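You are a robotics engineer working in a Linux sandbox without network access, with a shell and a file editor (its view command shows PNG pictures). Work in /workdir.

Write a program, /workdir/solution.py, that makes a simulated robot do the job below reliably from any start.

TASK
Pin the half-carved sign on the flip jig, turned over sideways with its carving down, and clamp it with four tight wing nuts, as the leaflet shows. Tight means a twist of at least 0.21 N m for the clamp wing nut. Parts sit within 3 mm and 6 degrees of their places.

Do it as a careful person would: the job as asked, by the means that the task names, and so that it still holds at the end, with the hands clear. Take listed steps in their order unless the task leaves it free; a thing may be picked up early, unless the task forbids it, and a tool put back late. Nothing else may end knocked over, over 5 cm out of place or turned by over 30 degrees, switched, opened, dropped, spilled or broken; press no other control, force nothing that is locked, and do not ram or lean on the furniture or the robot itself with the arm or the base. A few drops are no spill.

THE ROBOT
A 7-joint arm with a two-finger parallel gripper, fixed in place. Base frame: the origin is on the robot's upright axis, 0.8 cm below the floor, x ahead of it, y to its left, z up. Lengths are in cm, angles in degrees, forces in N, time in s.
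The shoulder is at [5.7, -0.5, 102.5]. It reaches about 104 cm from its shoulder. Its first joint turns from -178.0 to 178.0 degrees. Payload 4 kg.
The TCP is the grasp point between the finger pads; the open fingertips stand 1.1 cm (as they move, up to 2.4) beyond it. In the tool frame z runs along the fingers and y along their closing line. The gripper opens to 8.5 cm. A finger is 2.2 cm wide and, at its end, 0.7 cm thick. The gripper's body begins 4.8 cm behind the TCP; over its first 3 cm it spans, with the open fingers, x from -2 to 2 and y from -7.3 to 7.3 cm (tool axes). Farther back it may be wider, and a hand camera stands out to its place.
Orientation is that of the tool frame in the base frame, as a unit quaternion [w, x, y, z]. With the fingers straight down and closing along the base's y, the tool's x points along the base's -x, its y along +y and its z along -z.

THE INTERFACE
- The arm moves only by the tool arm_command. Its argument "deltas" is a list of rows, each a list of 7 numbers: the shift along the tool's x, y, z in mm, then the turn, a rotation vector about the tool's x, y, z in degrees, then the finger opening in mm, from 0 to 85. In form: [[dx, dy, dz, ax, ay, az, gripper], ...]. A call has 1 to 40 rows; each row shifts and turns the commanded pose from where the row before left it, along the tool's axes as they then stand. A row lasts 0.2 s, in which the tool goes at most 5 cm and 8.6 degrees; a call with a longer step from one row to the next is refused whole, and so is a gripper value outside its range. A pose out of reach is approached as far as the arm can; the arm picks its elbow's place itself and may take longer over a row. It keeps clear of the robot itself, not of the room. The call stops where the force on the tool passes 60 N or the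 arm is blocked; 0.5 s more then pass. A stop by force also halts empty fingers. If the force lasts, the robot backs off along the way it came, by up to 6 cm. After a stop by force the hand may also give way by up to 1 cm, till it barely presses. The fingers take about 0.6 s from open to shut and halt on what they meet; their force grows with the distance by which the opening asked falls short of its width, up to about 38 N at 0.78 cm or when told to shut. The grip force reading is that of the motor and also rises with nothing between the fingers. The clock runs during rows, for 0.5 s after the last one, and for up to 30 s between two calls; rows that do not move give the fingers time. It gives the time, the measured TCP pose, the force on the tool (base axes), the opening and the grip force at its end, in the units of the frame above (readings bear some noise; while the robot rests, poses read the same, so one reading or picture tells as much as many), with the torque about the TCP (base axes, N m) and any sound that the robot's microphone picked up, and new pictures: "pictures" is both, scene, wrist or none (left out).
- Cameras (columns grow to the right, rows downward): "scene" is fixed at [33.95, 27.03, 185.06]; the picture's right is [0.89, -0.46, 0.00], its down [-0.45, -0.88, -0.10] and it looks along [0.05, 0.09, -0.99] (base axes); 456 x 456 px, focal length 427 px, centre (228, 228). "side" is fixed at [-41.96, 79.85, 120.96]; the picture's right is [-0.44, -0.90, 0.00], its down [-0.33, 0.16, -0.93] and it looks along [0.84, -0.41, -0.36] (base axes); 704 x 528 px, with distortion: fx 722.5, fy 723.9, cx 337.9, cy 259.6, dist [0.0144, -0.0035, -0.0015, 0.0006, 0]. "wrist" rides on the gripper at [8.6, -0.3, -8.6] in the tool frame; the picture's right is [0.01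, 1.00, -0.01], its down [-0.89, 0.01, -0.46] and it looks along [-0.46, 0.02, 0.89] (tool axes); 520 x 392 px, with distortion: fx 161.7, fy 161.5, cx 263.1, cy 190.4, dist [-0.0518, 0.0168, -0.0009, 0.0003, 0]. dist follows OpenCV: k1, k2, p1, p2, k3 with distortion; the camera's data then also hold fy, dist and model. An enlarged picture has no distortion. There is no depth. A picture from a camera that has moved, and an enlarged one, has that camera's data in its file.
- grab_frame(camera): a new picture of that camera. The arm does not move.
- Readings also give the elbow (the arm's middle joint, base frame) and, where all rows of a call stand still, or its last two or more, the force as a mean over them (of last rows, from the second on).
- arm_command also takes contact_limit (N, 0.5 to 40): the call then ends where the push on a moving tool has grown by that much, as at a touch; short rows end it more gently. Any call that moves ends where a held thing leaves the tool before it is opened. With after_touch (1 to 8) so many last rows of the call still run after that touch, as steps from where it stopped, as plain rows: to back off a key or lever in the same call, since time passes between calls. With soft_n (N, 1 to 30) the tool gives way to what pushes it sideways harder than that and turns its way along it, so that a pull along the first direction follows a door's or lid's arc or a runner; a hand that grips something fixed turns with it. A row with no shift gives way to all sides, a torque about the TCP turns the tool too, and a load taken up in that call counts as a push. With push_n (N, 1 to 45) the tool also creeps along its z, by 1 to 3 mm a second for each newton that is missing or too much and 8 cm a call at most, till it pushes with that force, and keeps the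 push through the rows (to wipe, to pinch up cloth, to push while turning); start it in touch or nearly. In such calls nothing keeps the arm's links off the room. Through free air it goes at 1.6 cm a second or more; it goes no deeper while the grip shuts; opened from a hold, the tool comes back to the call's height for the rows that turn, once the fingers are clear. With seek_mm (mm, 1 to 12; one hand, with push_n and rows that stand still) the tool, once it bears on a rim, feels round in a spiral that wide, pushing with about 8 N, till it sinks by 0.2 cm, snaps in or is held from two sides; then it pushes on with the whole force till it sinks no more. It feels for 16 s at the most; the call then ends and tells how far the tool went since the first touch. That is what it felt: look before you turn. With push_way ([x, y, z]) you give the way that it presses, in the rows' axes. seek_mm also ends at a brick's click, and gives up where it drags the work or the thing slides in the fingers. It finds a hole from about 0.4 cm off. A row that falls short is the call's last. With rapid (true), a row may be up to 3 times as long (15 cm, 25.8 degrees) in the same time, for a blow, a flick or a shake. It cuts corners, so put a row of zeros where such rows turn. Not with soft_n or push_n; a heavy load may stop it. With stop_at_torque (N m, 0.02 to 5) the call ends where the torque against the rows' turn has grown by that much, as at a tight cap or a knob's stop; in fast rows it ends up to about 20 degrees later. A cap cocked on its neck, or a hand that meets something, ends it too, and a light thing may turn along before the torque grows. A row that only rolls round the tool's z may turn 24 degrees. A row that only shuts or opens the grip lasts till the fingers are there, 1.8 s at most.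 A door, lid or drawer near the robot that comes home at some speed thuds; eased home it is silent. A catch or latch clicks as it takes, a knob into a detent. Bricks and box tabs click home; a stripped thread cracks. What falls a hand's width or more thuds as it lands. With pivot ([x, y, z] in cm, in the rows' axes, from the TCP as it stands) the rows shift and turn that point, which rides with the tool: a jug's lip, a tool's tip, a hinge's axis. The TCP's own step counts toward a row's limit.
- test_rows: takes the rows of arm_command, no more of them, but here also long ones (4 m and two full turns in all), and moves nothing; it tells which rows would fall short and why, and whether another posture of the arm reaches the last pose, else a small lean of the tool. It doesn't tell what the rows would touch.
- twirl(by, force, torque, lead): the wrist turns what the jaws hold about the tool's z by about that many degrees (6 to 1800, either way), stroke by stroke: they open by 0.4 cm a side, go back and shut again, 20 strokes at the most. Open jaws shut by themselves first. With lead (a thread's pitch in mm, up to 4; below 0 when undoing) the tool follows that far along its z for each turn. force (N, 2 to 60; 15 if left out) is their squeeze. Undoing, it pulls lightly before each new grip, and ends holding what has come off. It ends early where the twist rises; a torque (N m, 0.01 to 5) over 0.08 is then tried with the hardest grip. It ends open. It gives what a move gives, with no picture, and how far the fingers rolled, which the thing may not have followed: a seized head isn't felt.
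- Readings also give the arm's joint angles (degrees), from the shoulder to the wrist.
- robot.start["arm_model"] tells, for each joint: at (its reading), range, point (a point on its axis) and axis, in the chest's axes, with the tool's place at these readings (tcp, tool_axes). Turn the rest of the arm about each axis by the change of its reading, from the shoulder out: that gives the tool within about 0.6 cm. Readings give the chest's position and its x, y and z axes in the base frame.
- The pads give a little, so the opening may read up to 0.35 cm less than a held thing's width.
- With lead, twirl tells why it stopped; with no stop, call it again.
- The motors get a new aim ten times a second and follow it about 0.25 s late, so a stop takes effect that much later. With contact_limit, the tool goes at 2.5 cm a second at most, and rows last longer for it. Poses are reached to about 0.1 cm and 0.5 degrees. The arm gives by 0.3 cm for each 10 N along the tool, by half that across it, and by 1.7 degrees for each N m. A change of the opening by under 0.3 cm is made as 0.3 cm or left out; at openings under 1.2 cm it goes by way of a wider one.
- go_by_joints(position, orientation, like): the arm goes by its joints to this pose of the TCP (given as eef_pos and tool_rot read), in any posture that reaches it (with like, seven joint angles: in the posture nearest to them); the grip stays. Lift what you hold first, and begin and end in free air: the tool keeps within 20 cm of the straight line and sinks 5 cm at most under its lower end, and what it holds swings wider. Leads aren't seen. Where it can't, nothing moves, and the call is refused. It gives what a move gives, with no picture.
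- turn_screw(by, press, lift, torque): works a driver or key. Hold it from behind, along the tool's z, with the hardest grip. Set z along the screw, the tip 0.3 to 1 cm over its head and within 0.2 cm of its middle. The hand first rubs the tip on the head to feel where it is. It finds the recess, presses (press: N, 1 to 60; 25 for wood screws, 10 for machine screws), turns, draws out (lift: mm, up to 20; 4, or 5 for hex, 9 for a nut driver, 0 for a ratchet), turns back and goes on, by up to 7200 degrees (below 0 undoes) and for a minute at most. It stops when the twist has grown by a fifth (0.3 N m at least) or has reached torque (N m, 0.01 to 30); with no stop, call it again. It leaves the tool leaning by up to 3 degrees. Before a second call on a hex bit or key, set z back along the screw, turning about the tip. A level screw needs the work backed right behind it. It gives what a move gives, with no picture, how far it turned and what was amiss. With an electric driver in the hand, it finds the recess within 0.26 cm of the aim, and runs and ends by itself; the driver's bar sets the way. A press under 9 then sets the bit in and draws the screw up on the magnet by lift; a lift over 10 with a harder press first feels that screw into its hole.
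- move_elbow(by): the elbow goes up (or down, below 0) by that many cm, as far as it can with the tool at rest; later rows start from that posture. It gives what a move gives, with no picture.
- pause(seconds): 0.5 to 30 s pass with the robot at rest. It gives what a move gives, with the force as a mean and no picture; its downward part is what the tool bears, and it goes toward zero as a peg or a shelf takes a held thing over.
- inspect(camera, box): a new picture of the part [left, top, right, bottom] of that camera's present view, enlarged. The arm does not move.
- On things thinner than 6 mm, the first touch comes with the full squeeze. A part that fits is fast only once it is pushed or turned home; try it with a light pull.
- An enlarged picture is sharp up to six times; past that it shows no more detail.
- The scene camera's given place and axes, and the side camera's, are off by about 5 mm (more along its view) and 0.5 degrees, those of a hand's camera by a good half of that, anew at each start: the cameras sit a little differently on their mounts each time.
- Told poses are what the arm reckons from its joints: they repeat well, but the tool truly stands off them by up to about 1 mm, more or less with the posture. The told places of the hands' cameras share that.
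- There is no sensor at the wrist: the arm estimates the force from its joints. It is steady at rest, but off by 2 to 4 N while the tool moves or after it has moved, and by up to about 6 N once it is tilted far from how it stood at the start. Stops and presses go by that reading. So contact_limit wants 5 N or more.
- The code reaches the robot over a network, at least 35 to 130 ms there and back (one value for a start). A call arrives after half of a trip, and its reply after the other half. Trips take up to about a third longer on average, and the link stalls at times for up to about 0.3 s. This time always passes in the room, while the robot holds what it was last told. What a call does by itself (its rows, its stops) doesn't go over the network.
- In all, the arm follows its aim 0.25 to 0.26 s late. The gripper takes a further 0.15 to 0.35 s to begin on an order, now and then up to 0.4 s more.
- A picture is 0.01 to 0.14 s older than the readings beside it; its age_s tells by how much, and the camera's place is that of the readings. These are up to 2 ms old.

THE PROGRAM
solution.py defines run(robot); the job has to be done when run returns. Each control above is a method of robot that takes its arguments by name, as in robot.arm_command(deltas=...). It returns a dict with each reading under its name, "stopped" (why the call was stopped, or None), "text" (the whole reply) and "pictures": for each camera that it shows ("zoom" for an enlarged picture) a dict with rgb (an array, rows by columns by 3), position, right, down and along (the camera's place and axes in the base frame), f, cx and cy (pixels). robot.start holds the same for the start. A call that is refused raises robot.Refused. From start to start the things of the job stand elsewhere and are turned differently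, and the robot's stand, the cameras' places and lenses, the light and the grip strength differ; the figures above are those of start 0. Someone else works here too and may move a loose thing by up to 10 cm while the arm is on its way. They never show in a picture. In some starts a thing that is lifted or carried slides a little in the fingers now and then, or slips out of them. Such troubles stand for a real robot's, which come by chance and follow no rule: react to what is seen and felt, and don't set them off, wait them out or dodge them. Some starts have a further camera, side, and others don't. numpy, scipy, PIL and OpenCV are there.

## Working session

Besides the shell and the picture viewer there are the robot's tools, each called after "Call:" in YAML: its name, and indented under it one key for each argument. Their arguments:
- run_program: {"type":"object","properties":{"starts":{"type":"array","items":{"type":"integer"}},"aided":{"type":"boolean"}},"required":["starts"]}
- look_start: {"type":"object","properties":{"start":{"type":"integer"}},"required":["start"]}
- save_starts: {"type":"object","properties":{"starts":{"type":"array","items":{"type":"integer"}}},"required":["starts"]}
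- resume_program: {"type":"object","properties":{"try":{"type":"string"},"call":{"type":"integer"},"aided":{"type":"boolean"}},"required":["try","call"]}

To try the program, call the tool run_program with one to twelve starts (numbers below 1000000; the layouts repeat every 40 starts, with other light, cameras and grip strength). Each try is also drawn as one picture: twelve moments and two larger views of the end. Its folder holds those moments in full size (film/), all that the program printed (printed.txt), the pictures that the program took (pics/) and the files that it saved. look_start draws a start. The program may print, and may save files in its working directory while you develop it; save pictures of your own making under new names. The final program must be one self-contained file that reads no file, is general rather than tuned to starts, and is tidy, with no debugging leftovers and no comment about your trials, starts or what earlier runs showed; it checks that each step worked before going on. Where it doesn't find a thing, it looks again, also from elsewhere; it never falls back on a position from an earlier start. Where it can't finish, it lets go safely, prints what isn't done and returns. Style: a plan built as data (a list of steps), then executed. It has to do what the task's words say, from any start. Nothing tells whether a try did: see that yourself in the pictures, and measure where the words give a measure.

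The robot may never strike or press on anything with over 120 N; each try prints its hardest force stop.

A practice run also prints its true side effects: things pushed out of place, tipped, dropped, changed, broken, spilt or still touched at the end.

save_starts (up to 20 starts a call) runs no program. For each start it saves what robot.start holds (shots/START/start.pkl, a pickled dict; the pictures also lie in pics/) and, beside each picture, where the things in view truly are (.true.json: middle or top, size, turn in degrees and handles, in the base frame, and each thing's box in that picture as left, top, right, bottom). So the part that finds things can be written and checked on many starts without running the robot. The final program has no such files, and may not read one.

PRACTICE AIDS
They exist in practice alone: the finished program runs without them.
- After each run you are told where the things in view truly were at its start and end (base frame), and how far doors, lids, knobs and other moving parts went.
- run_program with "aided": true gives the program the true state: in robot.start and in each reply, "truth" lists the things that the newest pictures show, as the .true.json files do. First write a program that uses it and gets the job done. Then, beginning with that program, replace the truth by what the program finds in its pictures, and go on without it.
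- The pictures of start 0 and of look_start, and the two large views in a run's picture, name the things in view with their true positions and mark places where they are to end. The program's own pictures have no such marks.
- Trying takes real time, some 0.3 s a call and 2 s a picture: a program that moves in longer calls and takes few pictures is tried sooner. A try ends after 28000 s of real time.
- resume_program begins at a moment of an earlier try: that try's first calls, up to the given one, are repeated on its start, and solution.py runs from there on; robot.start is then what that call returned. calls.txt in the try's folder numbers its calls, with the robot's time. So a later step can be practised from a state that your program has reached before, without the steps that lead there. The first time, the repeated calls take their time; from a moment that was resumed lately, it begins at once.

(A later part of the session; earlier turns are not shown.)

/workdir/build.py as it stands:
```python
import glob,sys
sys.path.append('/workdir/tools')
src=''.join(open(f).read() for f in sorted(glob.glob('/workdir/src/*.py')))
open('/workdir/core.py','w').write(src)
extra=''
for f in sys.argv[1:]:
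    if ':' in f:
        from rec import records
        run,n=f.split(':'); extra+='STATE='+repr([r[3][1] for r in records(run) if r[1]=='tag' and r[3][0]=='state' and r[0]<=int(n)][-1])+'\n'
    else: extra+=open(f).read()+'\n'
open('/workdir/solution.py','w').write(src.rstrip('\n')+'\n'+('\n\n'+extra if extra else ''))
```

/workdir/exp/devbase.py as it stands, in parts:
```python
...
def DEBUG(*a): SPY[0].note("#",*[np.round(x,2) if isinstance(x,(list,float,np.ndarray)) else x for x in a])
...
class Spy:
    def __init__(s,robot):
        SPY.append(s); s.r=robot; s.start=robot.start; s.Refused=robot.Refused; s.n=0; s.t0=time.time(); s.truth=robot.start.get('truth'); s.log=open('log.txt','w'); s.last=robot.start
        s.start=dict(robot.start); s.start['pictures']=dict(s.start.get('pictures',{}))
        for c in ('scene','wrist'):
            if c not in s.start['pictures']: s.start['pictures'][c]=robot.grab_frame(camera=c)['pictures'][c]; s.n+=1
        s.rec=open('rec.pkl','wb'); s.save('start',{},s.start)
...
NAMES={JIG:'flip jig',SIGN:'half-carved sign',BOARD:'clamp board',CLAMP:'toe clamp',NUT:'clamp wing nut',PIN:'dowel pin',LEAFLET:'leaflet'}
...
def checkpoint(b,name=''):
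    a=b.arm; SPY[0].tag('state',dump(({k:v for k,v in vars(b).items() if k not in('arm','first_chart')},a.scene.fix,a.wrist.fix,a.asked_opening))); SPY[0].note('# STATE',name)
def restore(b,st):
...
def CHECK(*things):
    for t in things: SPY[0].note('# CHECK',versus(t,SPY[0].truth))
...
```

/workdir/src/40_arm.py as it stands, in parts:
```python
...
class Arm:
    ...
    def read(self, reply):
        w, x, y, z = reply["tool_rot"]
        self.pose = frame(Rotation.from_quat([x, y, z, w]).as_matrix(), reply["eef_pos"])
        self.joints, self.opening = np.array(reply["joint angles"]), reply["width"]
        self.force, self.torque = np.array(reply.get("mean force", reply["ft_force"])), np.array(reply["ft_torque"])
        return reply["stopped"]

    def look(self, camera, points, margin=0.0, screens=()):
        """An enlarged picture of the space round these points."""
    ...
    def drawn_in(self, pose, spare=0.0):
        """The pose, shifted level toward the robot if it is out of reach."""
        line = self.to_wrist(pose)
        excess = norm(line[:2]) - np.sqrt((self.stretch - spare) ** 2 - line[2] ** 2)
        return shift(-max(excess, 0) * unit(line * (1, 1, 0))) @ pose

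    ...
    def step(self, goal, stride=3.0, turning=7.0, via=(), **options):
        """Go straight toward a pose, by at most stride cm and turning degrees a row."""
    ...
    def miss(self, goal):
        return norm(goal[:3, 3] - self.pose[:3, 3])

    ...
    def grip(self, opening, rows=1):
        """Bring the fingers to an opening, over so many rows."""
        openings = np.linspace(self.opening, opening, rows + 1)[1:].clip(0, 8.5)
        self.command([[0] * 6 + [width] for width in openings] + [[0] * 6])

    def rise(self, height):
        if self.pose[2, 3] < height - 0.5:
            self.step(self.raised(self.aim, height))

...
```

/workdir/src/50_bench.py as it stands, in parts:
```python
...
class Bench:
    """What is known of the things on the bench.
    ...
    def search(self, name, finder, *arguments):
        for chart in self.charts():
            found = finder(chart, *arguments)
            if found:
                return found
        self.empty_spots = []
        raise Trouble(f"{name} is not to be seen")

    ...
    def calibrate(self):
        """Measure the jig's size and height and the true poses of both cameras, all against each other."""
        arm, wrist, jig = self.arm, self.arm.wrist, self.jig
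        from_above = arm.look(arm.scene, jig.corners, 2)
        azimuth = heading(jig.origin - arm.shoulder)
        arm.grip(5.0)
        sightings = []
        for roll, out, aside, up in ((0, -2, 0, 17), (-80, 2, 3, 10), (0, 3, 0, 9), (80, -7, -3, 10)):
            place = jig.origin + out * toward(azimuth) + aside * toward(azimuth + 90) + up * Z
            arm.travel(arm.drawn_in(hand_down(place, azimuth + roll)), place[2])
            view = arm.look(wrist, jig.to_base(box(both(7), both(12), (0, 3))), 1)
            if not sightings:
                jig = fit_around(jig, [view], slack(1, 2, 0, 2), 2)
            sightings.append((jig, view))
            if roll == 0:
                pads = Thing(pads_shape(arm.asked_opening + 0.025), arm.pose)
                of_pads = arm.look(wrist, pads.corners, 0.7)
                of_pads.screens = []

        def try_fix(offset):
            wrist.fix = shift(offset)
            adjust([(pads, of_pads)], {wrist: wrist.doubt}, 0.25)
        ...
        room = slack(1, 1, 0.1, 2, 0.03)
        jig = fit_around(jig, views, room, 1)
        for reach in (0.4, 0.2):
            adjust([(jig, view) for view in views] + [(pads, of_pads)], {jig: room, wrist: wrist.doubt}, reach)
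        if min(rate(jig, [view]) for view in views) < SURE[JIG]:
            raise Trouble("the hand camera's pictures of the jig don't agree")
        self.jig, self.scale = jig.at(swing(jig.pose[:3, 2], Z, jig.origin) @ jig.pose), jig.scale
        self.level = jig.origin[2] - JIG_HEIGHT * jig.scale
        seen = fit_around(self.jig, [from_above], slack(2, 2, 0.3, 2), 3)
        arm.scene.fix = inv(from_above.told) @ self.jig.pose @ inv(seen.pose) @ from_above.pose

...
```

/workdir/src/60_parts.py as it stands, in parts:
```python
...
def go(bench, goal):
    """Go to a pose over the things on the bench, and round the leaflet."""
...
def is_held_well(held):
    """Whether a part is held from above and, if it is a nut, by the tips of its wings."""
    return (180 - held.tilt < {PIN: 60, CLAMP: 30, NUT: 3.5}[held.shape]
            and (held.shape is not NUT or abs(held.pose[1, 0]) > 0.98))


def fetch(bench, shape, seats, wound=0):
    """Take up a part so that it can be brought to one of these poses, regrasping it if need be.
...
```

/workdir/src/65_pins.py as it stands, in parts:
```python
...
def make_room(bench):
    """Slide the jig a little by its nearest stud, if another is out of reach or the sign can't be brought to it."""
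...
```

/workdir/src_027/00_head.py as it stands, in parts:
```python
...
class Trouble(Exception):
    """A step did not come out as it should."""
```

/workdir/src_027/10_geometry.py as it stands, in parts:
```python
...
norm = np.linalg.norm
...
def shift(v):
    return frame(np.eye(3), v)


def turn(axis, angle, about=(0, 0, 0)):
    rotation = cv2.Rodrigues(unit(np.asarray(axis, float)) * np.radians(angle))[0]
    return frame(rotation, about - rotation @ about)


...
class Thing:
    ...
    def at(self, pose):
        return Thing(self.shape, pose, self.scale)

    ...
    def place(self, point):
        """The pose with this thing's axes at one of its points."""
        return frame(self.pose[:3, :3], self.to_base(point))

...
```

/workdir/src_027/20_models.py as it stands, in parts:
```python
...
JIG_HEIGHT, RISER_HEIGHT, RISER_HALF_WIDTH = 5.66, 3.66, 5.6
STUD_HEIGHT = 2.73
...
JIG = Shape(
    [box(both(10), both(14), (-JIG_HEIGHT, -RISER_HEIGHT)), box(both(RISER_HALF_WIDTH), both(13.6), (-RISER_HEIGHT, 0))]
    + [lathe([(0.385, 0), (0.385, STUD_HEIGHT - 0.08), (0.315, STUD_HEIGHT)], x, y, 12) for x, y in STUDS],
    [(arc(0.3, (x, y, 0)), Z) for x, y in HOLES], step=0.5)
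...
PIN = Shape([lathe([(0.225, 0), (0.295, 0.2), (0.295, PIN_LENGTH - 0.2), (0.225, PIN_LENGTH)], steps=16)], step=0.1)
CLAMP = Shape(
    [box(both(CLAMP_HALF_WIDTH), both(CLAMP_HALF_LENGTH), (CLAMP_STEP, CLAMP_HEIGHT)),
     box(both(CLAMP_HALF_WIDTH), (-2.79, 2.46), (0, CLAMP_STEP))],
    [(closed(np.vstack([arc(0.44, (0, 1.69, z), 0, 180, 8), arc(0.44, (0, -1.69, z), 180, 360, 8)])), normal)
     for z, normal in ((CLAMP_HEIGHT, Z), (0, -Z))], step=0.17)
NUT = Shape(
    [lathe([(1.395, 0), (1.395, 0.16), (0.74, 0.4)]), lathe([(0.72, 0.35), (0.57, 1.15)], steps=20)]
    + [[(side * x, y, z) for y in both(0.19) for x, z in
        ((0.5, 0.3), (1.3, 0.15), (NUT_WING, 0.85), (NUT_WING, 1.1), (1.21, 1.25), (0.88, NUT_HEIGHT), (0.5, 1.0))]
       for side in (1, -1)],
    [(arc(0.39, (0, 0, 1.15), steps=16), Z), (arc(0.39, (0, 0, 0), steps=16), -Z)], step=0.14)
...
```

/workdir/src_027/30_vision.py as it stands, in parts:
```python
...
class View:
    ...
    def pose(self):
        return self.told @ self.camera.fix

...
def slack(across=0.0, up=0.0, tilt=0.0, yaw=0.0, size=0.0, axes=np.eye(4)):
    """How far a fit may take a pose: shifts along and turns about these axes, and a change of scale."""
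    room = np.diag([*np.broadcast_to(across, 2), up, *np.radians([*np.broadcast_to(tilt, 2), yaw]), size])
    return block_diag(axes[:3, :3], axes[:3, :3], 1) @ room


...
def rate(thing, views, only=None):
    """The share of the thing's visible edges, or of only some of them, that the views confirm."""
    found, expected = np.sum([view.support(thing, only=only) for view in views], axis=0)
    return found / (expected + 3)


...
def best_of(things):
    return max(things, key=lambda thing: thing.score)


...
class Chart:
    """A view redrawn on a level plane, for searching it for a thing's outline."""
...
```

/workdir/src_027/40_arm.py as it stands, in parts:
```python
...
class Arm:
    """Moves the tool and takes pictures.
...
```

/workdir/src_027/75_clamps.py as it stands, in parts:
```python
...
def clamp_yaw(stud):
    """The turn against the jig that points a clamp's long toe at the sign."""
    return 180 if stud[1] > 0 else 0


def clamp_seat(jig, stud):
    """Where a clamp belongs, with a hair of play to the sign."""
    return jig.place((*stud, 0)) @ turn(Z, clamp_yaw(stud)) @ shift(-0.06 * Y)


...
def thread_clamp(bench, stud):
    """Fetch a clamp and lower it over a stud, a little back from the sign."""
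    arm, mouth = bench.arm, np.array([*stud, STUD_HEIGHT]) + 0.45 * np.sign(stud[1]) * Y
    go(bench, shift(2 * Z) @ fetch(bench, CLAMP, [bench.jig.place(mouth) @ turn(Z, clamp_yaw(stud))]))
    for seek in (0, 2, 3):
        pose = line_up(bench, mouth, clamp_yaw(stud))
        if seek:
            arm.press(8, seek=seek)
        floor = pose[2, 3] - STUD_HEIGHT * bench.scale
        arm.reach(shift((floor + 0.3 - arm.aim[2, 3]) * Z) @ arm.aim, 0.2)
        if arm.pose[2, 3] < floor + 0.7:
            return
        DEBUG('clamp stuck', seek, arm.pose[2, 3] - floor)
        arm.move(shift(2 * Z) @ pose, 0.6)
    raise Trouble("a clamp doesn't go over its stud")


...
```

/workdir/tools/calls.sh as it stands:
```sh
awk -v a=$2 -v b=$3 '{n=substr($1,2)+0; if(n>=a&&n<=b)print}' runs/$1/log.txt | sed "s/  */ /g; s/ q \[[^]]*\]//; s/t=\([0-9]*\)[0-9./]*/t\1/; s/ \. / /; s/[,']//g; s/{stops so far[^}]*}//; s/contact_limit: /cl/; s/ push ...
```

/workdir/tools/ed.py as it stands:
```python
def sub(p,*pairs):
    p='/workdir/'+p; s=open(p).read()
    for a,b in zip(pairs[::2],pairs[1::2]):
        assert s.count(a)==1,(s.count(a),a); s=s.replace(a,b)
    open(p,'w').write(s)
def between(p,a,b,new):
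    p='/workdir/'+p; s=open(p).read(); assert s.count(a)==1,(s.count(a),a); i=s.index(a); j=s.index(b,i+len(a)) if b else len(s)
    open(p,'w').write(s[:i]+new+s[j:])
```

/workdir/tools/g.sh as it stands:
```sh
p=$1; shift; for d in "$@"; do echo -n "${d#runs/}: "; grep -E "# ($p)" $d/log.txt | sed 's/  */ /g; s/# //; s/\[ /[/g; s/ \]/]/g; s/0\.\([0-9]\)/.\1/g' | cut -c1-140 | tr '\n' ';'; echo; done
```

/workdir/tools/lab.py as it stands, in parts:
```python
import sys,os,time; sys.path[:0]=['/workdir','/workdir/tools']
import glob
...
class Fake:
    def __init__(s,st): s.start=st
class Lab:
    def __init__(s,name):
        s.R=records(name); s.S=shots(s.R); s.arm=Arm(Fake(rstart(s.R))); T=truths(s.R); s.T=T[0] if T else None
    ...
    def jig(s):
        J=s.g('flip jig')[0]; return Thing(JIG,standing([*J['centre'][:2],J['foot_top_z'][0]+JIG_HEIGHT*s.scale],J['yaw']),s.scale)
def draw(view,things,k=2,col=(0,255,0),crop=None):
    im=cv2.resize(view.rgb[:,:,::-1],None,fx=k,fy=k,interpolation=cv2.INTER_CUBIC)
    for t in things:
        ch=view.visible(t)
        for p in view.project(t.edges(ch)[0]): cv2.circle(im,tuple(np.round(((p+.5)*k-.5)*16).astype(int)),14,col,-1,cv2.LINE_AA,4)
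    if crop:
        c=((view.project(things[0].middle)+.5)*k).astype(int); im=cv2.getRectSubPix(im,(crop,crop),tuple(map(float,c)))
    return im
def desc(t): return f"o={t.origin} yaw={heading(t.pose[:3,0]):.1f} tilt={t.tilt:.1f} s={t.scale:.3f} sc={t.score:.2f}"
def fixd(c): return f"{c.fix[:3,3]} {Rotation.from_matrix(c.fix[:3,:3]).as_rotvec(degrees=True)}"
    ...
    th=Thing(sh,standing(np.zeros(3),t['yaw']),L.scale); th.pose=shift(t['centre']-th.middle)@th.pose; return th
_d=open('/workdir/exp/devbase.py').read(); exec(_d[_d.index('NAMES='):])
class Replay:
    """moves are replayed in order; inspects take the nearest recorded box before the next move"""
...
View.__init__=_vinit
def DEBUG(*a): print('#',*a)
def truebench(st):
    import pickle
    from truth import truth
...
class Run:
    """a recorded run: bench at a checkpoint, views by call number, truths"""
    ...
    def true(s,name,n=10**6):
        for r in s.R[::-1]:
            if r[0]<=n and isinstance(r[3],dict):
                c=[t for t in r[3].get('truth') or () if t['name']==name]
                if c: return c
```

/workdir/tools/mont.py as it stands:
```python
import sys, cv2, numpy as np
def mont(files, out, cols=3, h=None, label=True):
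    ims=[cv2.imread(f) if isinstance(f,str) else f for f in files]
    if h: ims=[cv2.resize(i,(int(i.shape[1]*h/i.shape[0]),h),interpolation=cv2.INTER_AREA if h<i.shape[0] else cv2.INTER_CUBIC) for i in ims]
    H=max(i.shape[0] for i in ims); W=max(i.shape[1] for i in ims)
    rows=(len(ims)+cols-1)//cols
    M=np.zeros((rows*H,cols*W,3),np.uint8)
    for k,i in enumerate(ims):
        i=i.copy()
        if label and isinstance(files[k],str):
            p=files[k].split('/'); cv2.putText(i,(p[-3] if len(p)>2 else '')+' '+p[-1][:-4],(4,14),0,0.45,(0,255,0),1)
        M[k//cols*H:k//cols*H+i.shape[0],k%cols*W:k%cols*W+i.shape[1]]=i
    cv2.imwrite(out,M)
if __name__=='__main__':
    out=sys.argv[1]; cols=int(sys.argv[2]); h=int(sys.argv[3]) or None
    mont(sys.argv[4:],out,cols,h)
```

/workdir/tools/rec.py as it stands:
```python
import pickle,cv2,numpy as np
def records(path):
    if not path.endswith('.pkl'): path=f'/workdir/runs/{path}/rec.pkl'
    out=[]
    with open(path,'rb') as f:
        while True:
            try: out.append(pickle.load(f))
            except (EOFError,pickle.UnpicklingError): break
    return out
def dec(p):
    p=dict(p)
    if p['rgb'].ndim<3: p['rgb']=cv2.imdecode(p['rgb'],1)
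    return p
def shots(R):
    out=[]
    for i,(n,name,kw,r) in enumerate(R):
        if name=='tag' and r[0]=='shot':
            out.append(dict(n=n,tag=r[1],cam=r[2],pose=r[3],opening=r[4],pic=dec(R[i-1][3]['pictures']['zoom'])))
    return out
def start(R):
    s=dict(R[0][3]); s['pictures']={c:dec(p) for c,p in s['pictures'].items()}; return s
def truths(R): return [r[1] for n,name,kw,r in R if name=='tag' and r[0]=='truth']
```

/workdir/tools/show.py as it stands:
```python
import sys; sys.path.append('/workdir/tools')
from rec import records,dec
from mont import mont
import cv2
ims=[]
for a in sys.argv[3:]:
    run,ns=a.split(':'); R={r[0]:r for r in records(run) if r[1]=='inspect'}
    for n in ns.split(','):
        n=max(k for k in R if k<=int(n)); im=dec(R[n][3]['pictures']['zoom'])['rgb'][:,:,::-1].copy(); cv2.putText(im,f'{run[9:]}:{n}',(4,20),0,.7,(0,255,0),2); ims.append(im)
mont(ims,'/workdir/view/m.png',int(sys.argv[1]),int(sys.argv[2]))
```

```bash
cd /workdir && bash tools/calls.sh 027_start47 288 327 135 | grep -v "^\[[0-9]*\] arm 1 " ; L=$(awk '$1>=280 && $1<=315 && $4=="inspect"{print $1}' runs/027_start47/calls.txt | tail -6 | tr '\n' ',' | sed 's/,$//'); echo $L; python3 tools/show.py 4 240 027_start47:$L,498,607
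```

```text
[288] arm 13 t390 [83.17 4.9 79.13] F [0.2 -0.9 1.1] M [0.09 0.01 -0.15] w 7.52 
[290] arm 7 {cl7} t393 [83.81 5.14 76.49] F [-0.8 -0.7 1.6] M [-0.05 -0.21 -0.15] w 7.52 
[291] arm 2 {cl7} t394 [84.08 5.19 75.71] F [-0.4 -0.4 1.9] M [-0.02 -0.12 -0.1] w 7.52 
[292] arm 2 t396 [84.06 5.19 75.8] F [-0.8 0.2 0.2] M [0.0 -0.19 -0.12] w 6.19 
[293] arm 5 t397 [84.05 5.14 78.3] F [0.3 0.0 -1.4] M [-0.13 -0.05 -0.25] w 6.19 
[294] arm 4 t399 [83.96 5.2 89.97] F [0.2 -0.8 0.5] M [0.16 0.11 -0.08] w 6.19 
[295] arm 7 t401 [84.05 5.19 90.02] F [0.6 -0.2 -0.2] M [0.02 -0.08 -0.14] w 6.19 
[296] arm 14 t404 [45.86 18.62 89.86] F [2.3 0.0 -0.4] M [-0.05 0.26 -0.31] w 6.19 
[297] arm 2 t405 [45.85 18.72 85.63] F [1.0 0.2 0.6] M [-0.23 0.18 -0.03] w 6.19 
[299] # whole 0.84 0.21 [-0. -0.01 -0.04]
[300] arm 3 t407 [45.9 18.69 84.26] F [1.0 0.3 0.1] M [-0.13 0.16 -0.02] w 6.19 
[302] arm 13 {cl7} t411 [45.97 18.69 81.93] F [0.9 -0.5 2.1] M [-0.22 0.1 -0.08] w 6.19 ! 13: the force on the tool changed by as much 
[303] arm 3 {cl5} t412 [45.99 18.69 81.94] F [1.1 -0.7 1.9] M [-0.12 0.02 -0.1] w 6.19 ! 3: the force on the tool changed by as much as
[303] # clamp stuck 0 0.85
[304] arm 7 t414 [46.03 18.68 85.64] F [0.3 -0.6 -1.4] M [0.05 0.02 -0.12] w 6.19 
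[306] # whole 0.82 0.21 [-0.01 -0.01 -0.03]
[307] arm 3 t415 [45.95 18.73 84.31] F [0.8 -1.1 0.8] M [0.05 0.09 -0.09] w 6.19 
[309] arm 7 {push_n: 8 seek_mm: 2} t435 [46.0 18.68 81.88] F [-1.0 3.2 8.6] M [-0.03 -0.03 -0.16] w 6.19 {the tool went since the first
[310] arm 3 {cl7} t436 [45.98 18.67 81.89] F [1.0 -1.1 1.1] M [-0.06 0.2 -0.23] w 6.19 ! 3: the force on the tool changed by as much as
[311] arm 3 {cl5} t437 [45.99 18.67 81.88] F [1.1 -0.1 1.3] M [-0.17 0.18 -0.24] w 6.19 ! 3: the force on the tool changed by as much a
[311] # clamp stuck 2 0.78
[312] arm 7 t439 [46.03 18.74 85.65] F [1.3 -0.2 -2.0] M [0.05 0.24 -0.06] w 6.19 
[314] # whole 0.84 0.21 [ 0. -0. -0.02]
[315] arm 3 t441 [46.02 18.77 84.31] F [0.5 0.4 0.3] M [-0.22 0.02 0.18] w 6.19 
[324] arm 7 {push_n: 8 seek_mm: 3} t465 [46.12 18.99 81.88] F [-1.9 4.6 5.4] M [0.05 -0.15 -0.02] w 6.19 {the tool went since the first
[325] arm 3 {cl7} t466 [46.12 18.96 81.85] F [-1.0 -0.1 0.4] M [-0.19 -0.17 -0.14] w 6.19 ! 3: the force on the tool changed by as much
[326] arm 3 {cl5} t468 [46.12 18.97 81.85] F [-0.5 -0.3 0.2] M [-0.11 -0.12 -0.12] w 6.19 ! 3: the force on the tool changed by as much
[326] # clamp stuck 3 0.75
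[327] arm 7 t470 [45.98 18.72 85.68] F [-0.4 -0.1 -1.1] M [-0.07 0.09 -0.08] w 6.19 
[327] # TROUBLE a clamp doesnt go over its stud
[327] # STATE trouble
298,299,305,306,313,314
```

View /workdir/view/m.png

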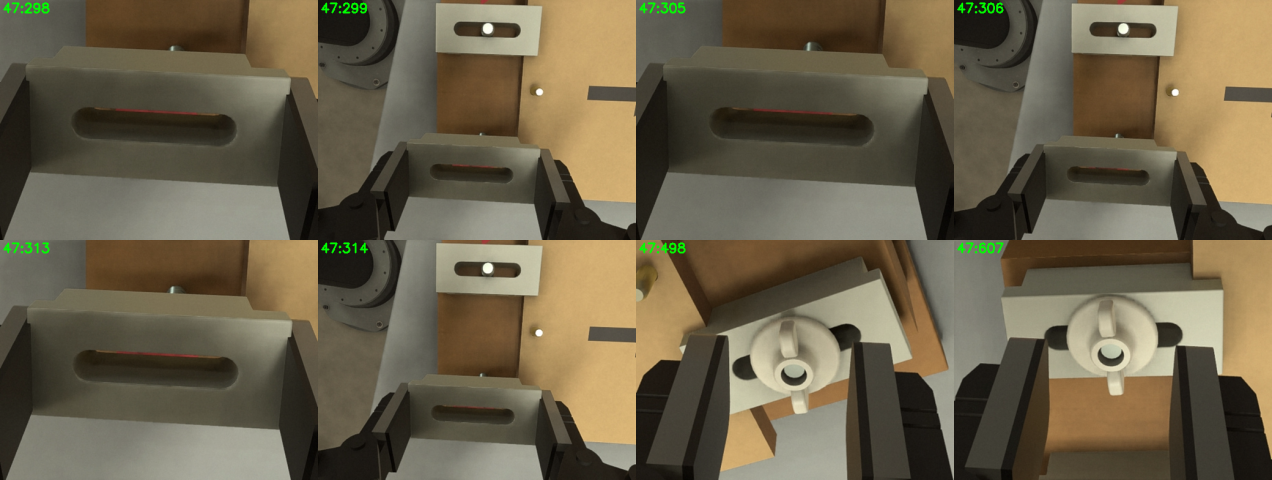

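```bash
cd /workdir && cat > /tmp/e.py <<'E'
import sys; sys.path.append('/workdir/tools')
from ed import *
sub('src/60_parts.py','''    """Whether a part is held from above and, if it is a nut, by the tips of its wings."""
    return (180 - held.tilt < {PIN: 60, CLAMP: 30, NUT: 3.5}[held.shape]
            and (held.shape is not NUT or abs(held.pose[1, 0]) > 0.98))
''','''    """Whether a part is held from above: a clamp by its long sides, a nut by the tips of its wings."""
    return (180 - held.tilt < {PIN: 60, CLAMP: 30, NUT: 3.5}[held.shape]
            and (held.shape is PIN or abs(held.pose[1, 0]) > 0.98))
''')
sub('src/75_clamps.py','''    go(bench, shift(2 * Z) @ fetch(bench, CLAMP, [bench.jig.place(mouth) @ turn(Z, clamp_yaw(stud))]))
''','''    go(bench, arm.drawn_in(shift((STUD_HEIGHT + 2) * Z) @ fetch(bench, CLAMP, [clamp_seat(bench.jig, stud)])))
''')
sub('exp/devbase.py',"'first_chart'","'first_view'")
sub('tools/lab.py','''    def __init__(s,st): s.start=st
''','''    def __init__(s,st): s.start=st
    def inspect(s,camera,box): return {'pictures':{'zoom':s.start['pictures'][camera]}}
''',"def DEBUG(*a): print('#',*a)","def DEBUG(*a): print('#',*a)\ndef CHECK(*a): pass\ndef checkpoint(*a): pass")
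E
python3 /tmp/e.py; bash tools/g.sh "TROUBLE" runs/027_start17; awk '$1<=64 && $4=="inspect"{printf "%s ", $1}' runs/027_start17/calls.txt; cat tools/rec.py
```

```text
027_start17: [18] TROUBLE the hand camera's pictures of the jig don't agree;[41] TROUBLE the hand camera's pictures of the jig don't agree;[379] TROUBLE a part is not where it was seen;
3 4 5 9 10 12 14 15 18 26 27 28 32 33 35 37 38 41 49 50 51 55 56 58 60 61 64 import pickle,cv2,numpy as np
def records(path):
    if not path.endswith('.pkl'): path=f'/workdir/runs/{path}/rec.pkl'
    out=[]
    with open(path,'rb') as f:
        while True:
            try: out.append(pickle.load(f))
            except (EOFError,pickle.UnpicklingError): break
    return out
def dec(p):
    p=dict(p)
    if p['rgb'].ndim<3: p['rgb']=cv2.imdecode(p['rgb'],1)
    return p
def shots(R):
    out=[]
    for i,(n,name,kw,r) in enumerate(R):
        if name=='tag' and r[0]=='shot':
            out.append(dict(n=n,tag=r[1],cam=r[2],pose=r[3],opening=r[4],pic=dec(R[i-1][3]['pictures']['zoom'])))
    return out
def start(R):
    s=dict(R[0][3]); s['pictures']={c:dec(p) for c,p in s['pictures'].items()}; return s
def truths(R): return [r[1] for n,name,kw,r in R if name=='tag' and r[0]=='truth']
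```

```bash
cd /workdir && cat > /tmp/a.py <<'E'
exec(open('/workdir/tools/lab.py').read())
rp=Replay('027_start17'); a=Arm(Fake(rp.start)); b=Bench(a); a.robot=rp
b.jig = b.search("the jig", b.find_wooden, JIG, [JIG_HEIGHT], []); print(desc(b.jig), Run('027_start17').true('flip jig',10))
_rate=rate; L=[]
_fa=fit_around
def fit_around(*x):
    f=_fa(*x); print(len(x[1]),x[3],desc(f),fixd(a.wrist)); L.append((f,x[1])); return f
try: b.calibrate()
except Trouble as e: print(e)
j,V=L[-1]; print(desc(j),[rate(j,[v]) for v in V],fixd(a.wrist), fixd(Run('027_start17').a.wrist))
mont([draw(v,[j]) for v in V],'view/m.png',2,380)
E
python3 /tmp/a.py
```

```text
o=[41.785 32.883 79.64 ] yaw=-55.7 tilt=0.0 s=0.955 sc=0.80 [{'name': 'flip jig', 'centre': [39.0, 32.7, 77.5], 'size': [19.1, 26.7, 8.0], 'yaw': -56.0, 'tilt': 0, 'foot_top_z': [73.5, 81.4]}]
1 0.5 o=[41.686 34.68  78.563] yaw=-55.7 tilt=0.0 s=0.955 sc=0.45 [0. 0. 0.] [0. 0. 0.]
1 1.0 o=[41.686 34.68  78.563] yaw=-55.7 tilt=0.0 s=0.955 sc=0.45 [0. 0. 0.] [0. 0. 0.]
1 2 o=[41.686 34.68  78.563] yaw=-55.7 tilt=0.0 s=0.955 sc=0.45 [0. 0. 0.] [0. 0. 0.]
4 0.5 o=[42.244 34.924 79.087] yaw=-55.5 tilt=0.0 s=0.943 sc=0.43 [ 0.031 -0.336 -0.4  ] [-0.27   0.192 -0.078]
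4 1 o=[42.244 34.924 79.087] yaw=-55.5 tilt=0.0 s=0.943 sc=0.43 [ 0.031 -0.336 -0.4  ] [-0.27   0.192 -0.078]
the hand camera's pictures of the jig don't agree
o=[42.204 34.892 78.965] yaw=-55.5 tilt=0.0 s=0.949 sc=0.43 [np.float64(0.45725199113580023), np.float64(0.4184406612121636), np.float64(0.43417357461569817), np.float64(0.428413341910386)] [ 0.025 -0.307 -0.408] [-0.121  0.229 -0.055] [ 0.048 -0.269 -0.424] [ 0.032  0.19  -0.037]
```

View /workdir/view/m.png

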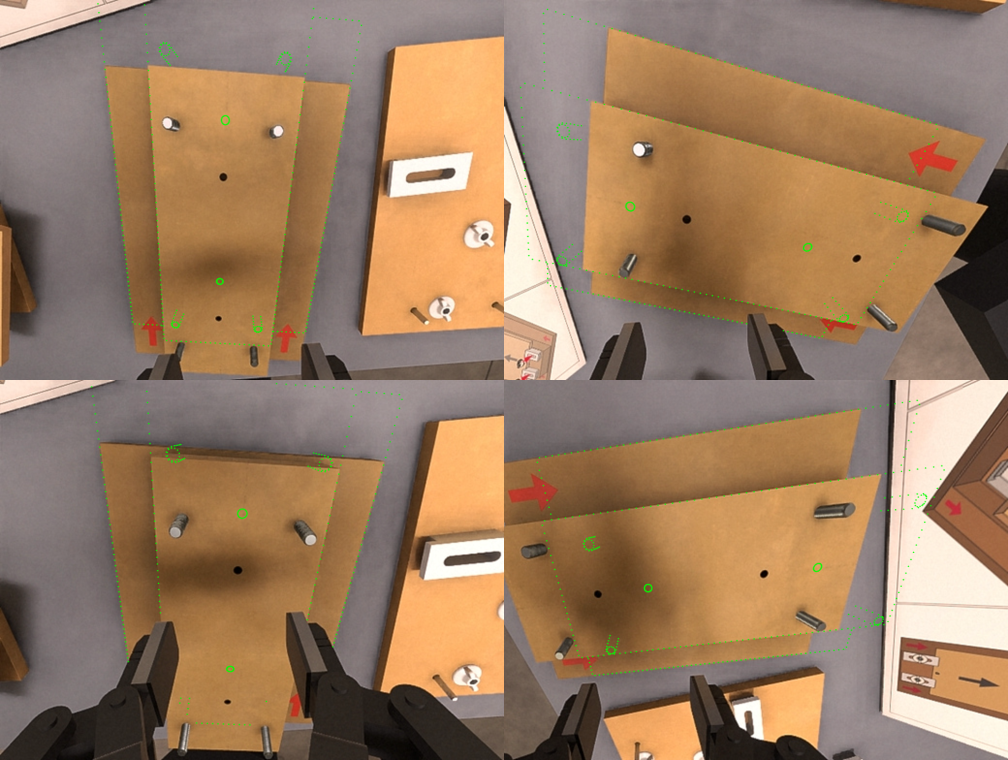

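```bash
cd /workdir && cat > /tmp/e.py <<'E'
import sys; sys.path.append('/workdir/tools')
from ed import *
sub('src/50_bench.py','''                jig = fit_around(jig, [view], slack(1, 2, 0, 2), 2)
''','''                guesses = [jig.at(shift(up * Z) @ jig.pose) for up in np.arange(-2.4, 2.5, 0.6)]
                jig = best_of(fit_around(guess, [view], slack(1, 2, 0, 2), 1)
                              for guess in [jig, *Chart(view, jig.origin, 32, 0.25).search(guesses, 7, 3)])
''',
'''        arm, wrist, jig = self.arm, self.arm.wrist, self.jig
        from_above = arm.look(arm.scene, jig.corners, 2)
''','''        arm, wrist, jig, rough = self.arm, self.arm.wrist, self.jig, self.jig.pose
        from_above = arm.look(arm.scene, jig.corners, 2)
''',
'''        seen = fit_around(self.jig, [from_above], slack(2, 2, 0.3, 2), 3)
''','''        seen = best_of(fit_around(self.jig.at(pose), [from_above], slack(2, 2, 0.3, 2), 3) for pose in (jig.pose, rough))
''')
E
python3 /tmp/e.py; python3 /tmp/a.py | tail -3 | cut -c1-330
cat > /tmp/b.py <<'E'
exec(open('/workdir/tools/lab.py').read())
for d in sorted(glob.glob('runs/027*')):
    r=Run(d[5:],100); print(d[9:],fixd(r.a.scene),'|',fixd(r.a.wrist), [ (t.middle-min(r.true(NAMES[t.shape],100) or [{'centre':0}],key=lambda x:norm(t.middle-x['centre']))['centre']).round(1).tolist() for t in (r.b.board,r.b.sign)])
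E
python3 /tmp/b.py | sed 's/  */ /g; s/\(\.[0-9]\)[0-9]*/\1/g'
```

```text
1 1 o=[38.626 32.587 78.579] yaw=-55.7 tilt=0.0 s=0.955 sc=0.85 [0. 0. 0.] [0. 0. 0.]
the arm fell short of a pose
o=[38.626 32.587 78.579] yaw=-55.7 tilt=0.0 s=0.955 sc=0.85 [np.float64(0.8506766872127715)] [0. 0. 0.] [0. 0. 0.] [ 0.048 -0.269 -0.424] [ 0.032  0.19  -0.037]
start1 [ 0.6 -0.1 0.4] [-0.4 -0.5 0.6] | [-0.1 -0.2 -0.0] [ 0.1 0.1 -0.3] [[0.0, 0.1, 0.1], [0.0, -0.2, 0.4]]
start10 [ 0.8 -0.1 -0.5 ] [-0.6 -0.3 0.2] | [-0.1 0.2 0.0] [ 0.0 -0.0 -0.0] [[-0.0, 0.0, 0.0], [0.2, -0.2, 0.6]]
start17 [-0.2 0.0 0.3] [-0.6 -0.7 -0.0] | [ 0.0 -0.2 -0.4] [ 0.0 0.1 -0.0] [[0.1, -0.0, -0.0], [-0.1, -0.2, 0.4]]
start3 [-0.1 -0.6 0.2] [0.3 0.0 0.3] | [-0.0 -0.1 0.2] [-0.1 -0.0 0.0] [[-0.0, -0.1, 0.0], [0.1, -0.2, 0.3]]
start4 [-0.7 -0.5 -0.5] [ 0.0 -0.1 -0.0] | [-0.0 -0.1 0.1] [-0.1 0.3 -0.0] [[0.1, -0.1, -0.1], [-0.1, 0.0, 0.3]]
start44 [-0.6 0.0 -0.1] [-0.1 -0.1 -0.2] | [-0.5 -0.1 0.0] [-0.0 -0.2 0.0] [[-0.0, -0.1, -0.0], [-0.0, -0.0, 0.3]]
start47 [-0.2 -0.8 -0.5 ] [-0.1 0.1 -0.3] | [-0.0 -0.1 0.0] [-0.4 0.1 -0.1] [[0.0, 0.1, 0.1], [-0.0, 0.0, 0.0]]
start50 [-0.2 -0.2 -1.1] [0.0 0.3 0.1] | [ 0.2 -0.0 -0.1] [-0.1 -0.2 0.0] [[0.0, -0.2, -0.1], [-0.0, 0.2, 0.4]]
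start52 [ 0.3 -1.1 -0.5] [-0.5 -0.0 0.2] | [-0.1 0.0 0.1] [ 0.3 -0.2 -0.3 ] [[0.1, 0.0, 0.1], [0.0, -0.1, 0.5]]
start56 [-0.2 -0.5 0.3] [-0.7 -0.4 -0.0] | [ 0.0 -0.0 0.4] [ 0.4 0.3 -0.0] [[0.0, -0.0, 0.1], [0.1, -0.1, 0.5]]
start7 [ 0.2 -1.2 -0.1] [-0.2 0.3 0.0] | [-0.1 -0.0 -0.6 ] [-0.1 0.1 -0.1 ] [[0.1, 0.1, 0.1], [0.1, -0.0, 0.4]]
start9 [ 0.0 -0.1 -0.6] [-0.1 -0.3 0.0 ] | [-0.2 -0.3 -0.2] [ 0.1 0.2 -0.1] [[0.2, -0.1, -0.1], [-0.1, 0.0, 0.2]]
```

```bash
cd /workdir && cat > exp/t_drop.py <<'E'
_go=go; DROPS={}
def HOOK(b,left):
    global RNG
    RNG=np.random.default_rng(int(b.arm.scene.lens['rgb'].sum()))
    DROPS.update({PIN:RNG.integers(0,2),CLAMP:RNG.integers(0,4),NUT:RNG.integers(0,4)})
def go(b,goal):
    a=b.arm
    if b.held and b.held.shape in DROPS and a.miss(goal)>10:
        DROPS[b.held.shape]-=1
        if DROPS[b.held.shape]==-1:
            u=RNG.uniform(-.4,.8)
            if u<0: a.rise(b.safe_height+u*25)
            else:
                a.rise(b.safe_height); a.step(a.drawn_in(shift((goal-a.pose)[:3,3]*(u,u,0))@a.pose))
            a.grip(min(8.5,a.opening+.5)); a.grip(0); DEBUG('DROP',NAMES[b.held.shape],a.pose[:3,3])
            raise Trouble('injected drop')
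    _go(b,goal)
E
python3 build.py exp/devbase.py exp/t_drop.py && python3 -c "import solution" && cat > /tmp/a.py <<'E'
exec(open('/workdir/tools/lab.py').read())
class Stop(Exception): pass
def DEBUG(*a): print(a,end=' '); raise Stop
for st in range(20):
    b=truebench(st); b.search=lambda *a:None; t=time.time()
    try: make_room(b)
    except Stop: pass
    print(st,f'{time.time()-t:.1f}',end='; ')
E
python3 /tmp/a.py
```

```text
0 0.1; 1 0.0; 2 0.0; ('slide jig', array([-1.973, -0.718,  0.   ])) 3 1.1; 4 0.0; 5 0.0; 6 0.0; 7 0.0; 8 0.0; 9 0.0; 10 0.1; 11 0.0; 12 0.0; 13 0.0; 14 0.0; 15 0.0; 16 0.0; 17 0.0; 18 0.0; 19 0.0; 
```

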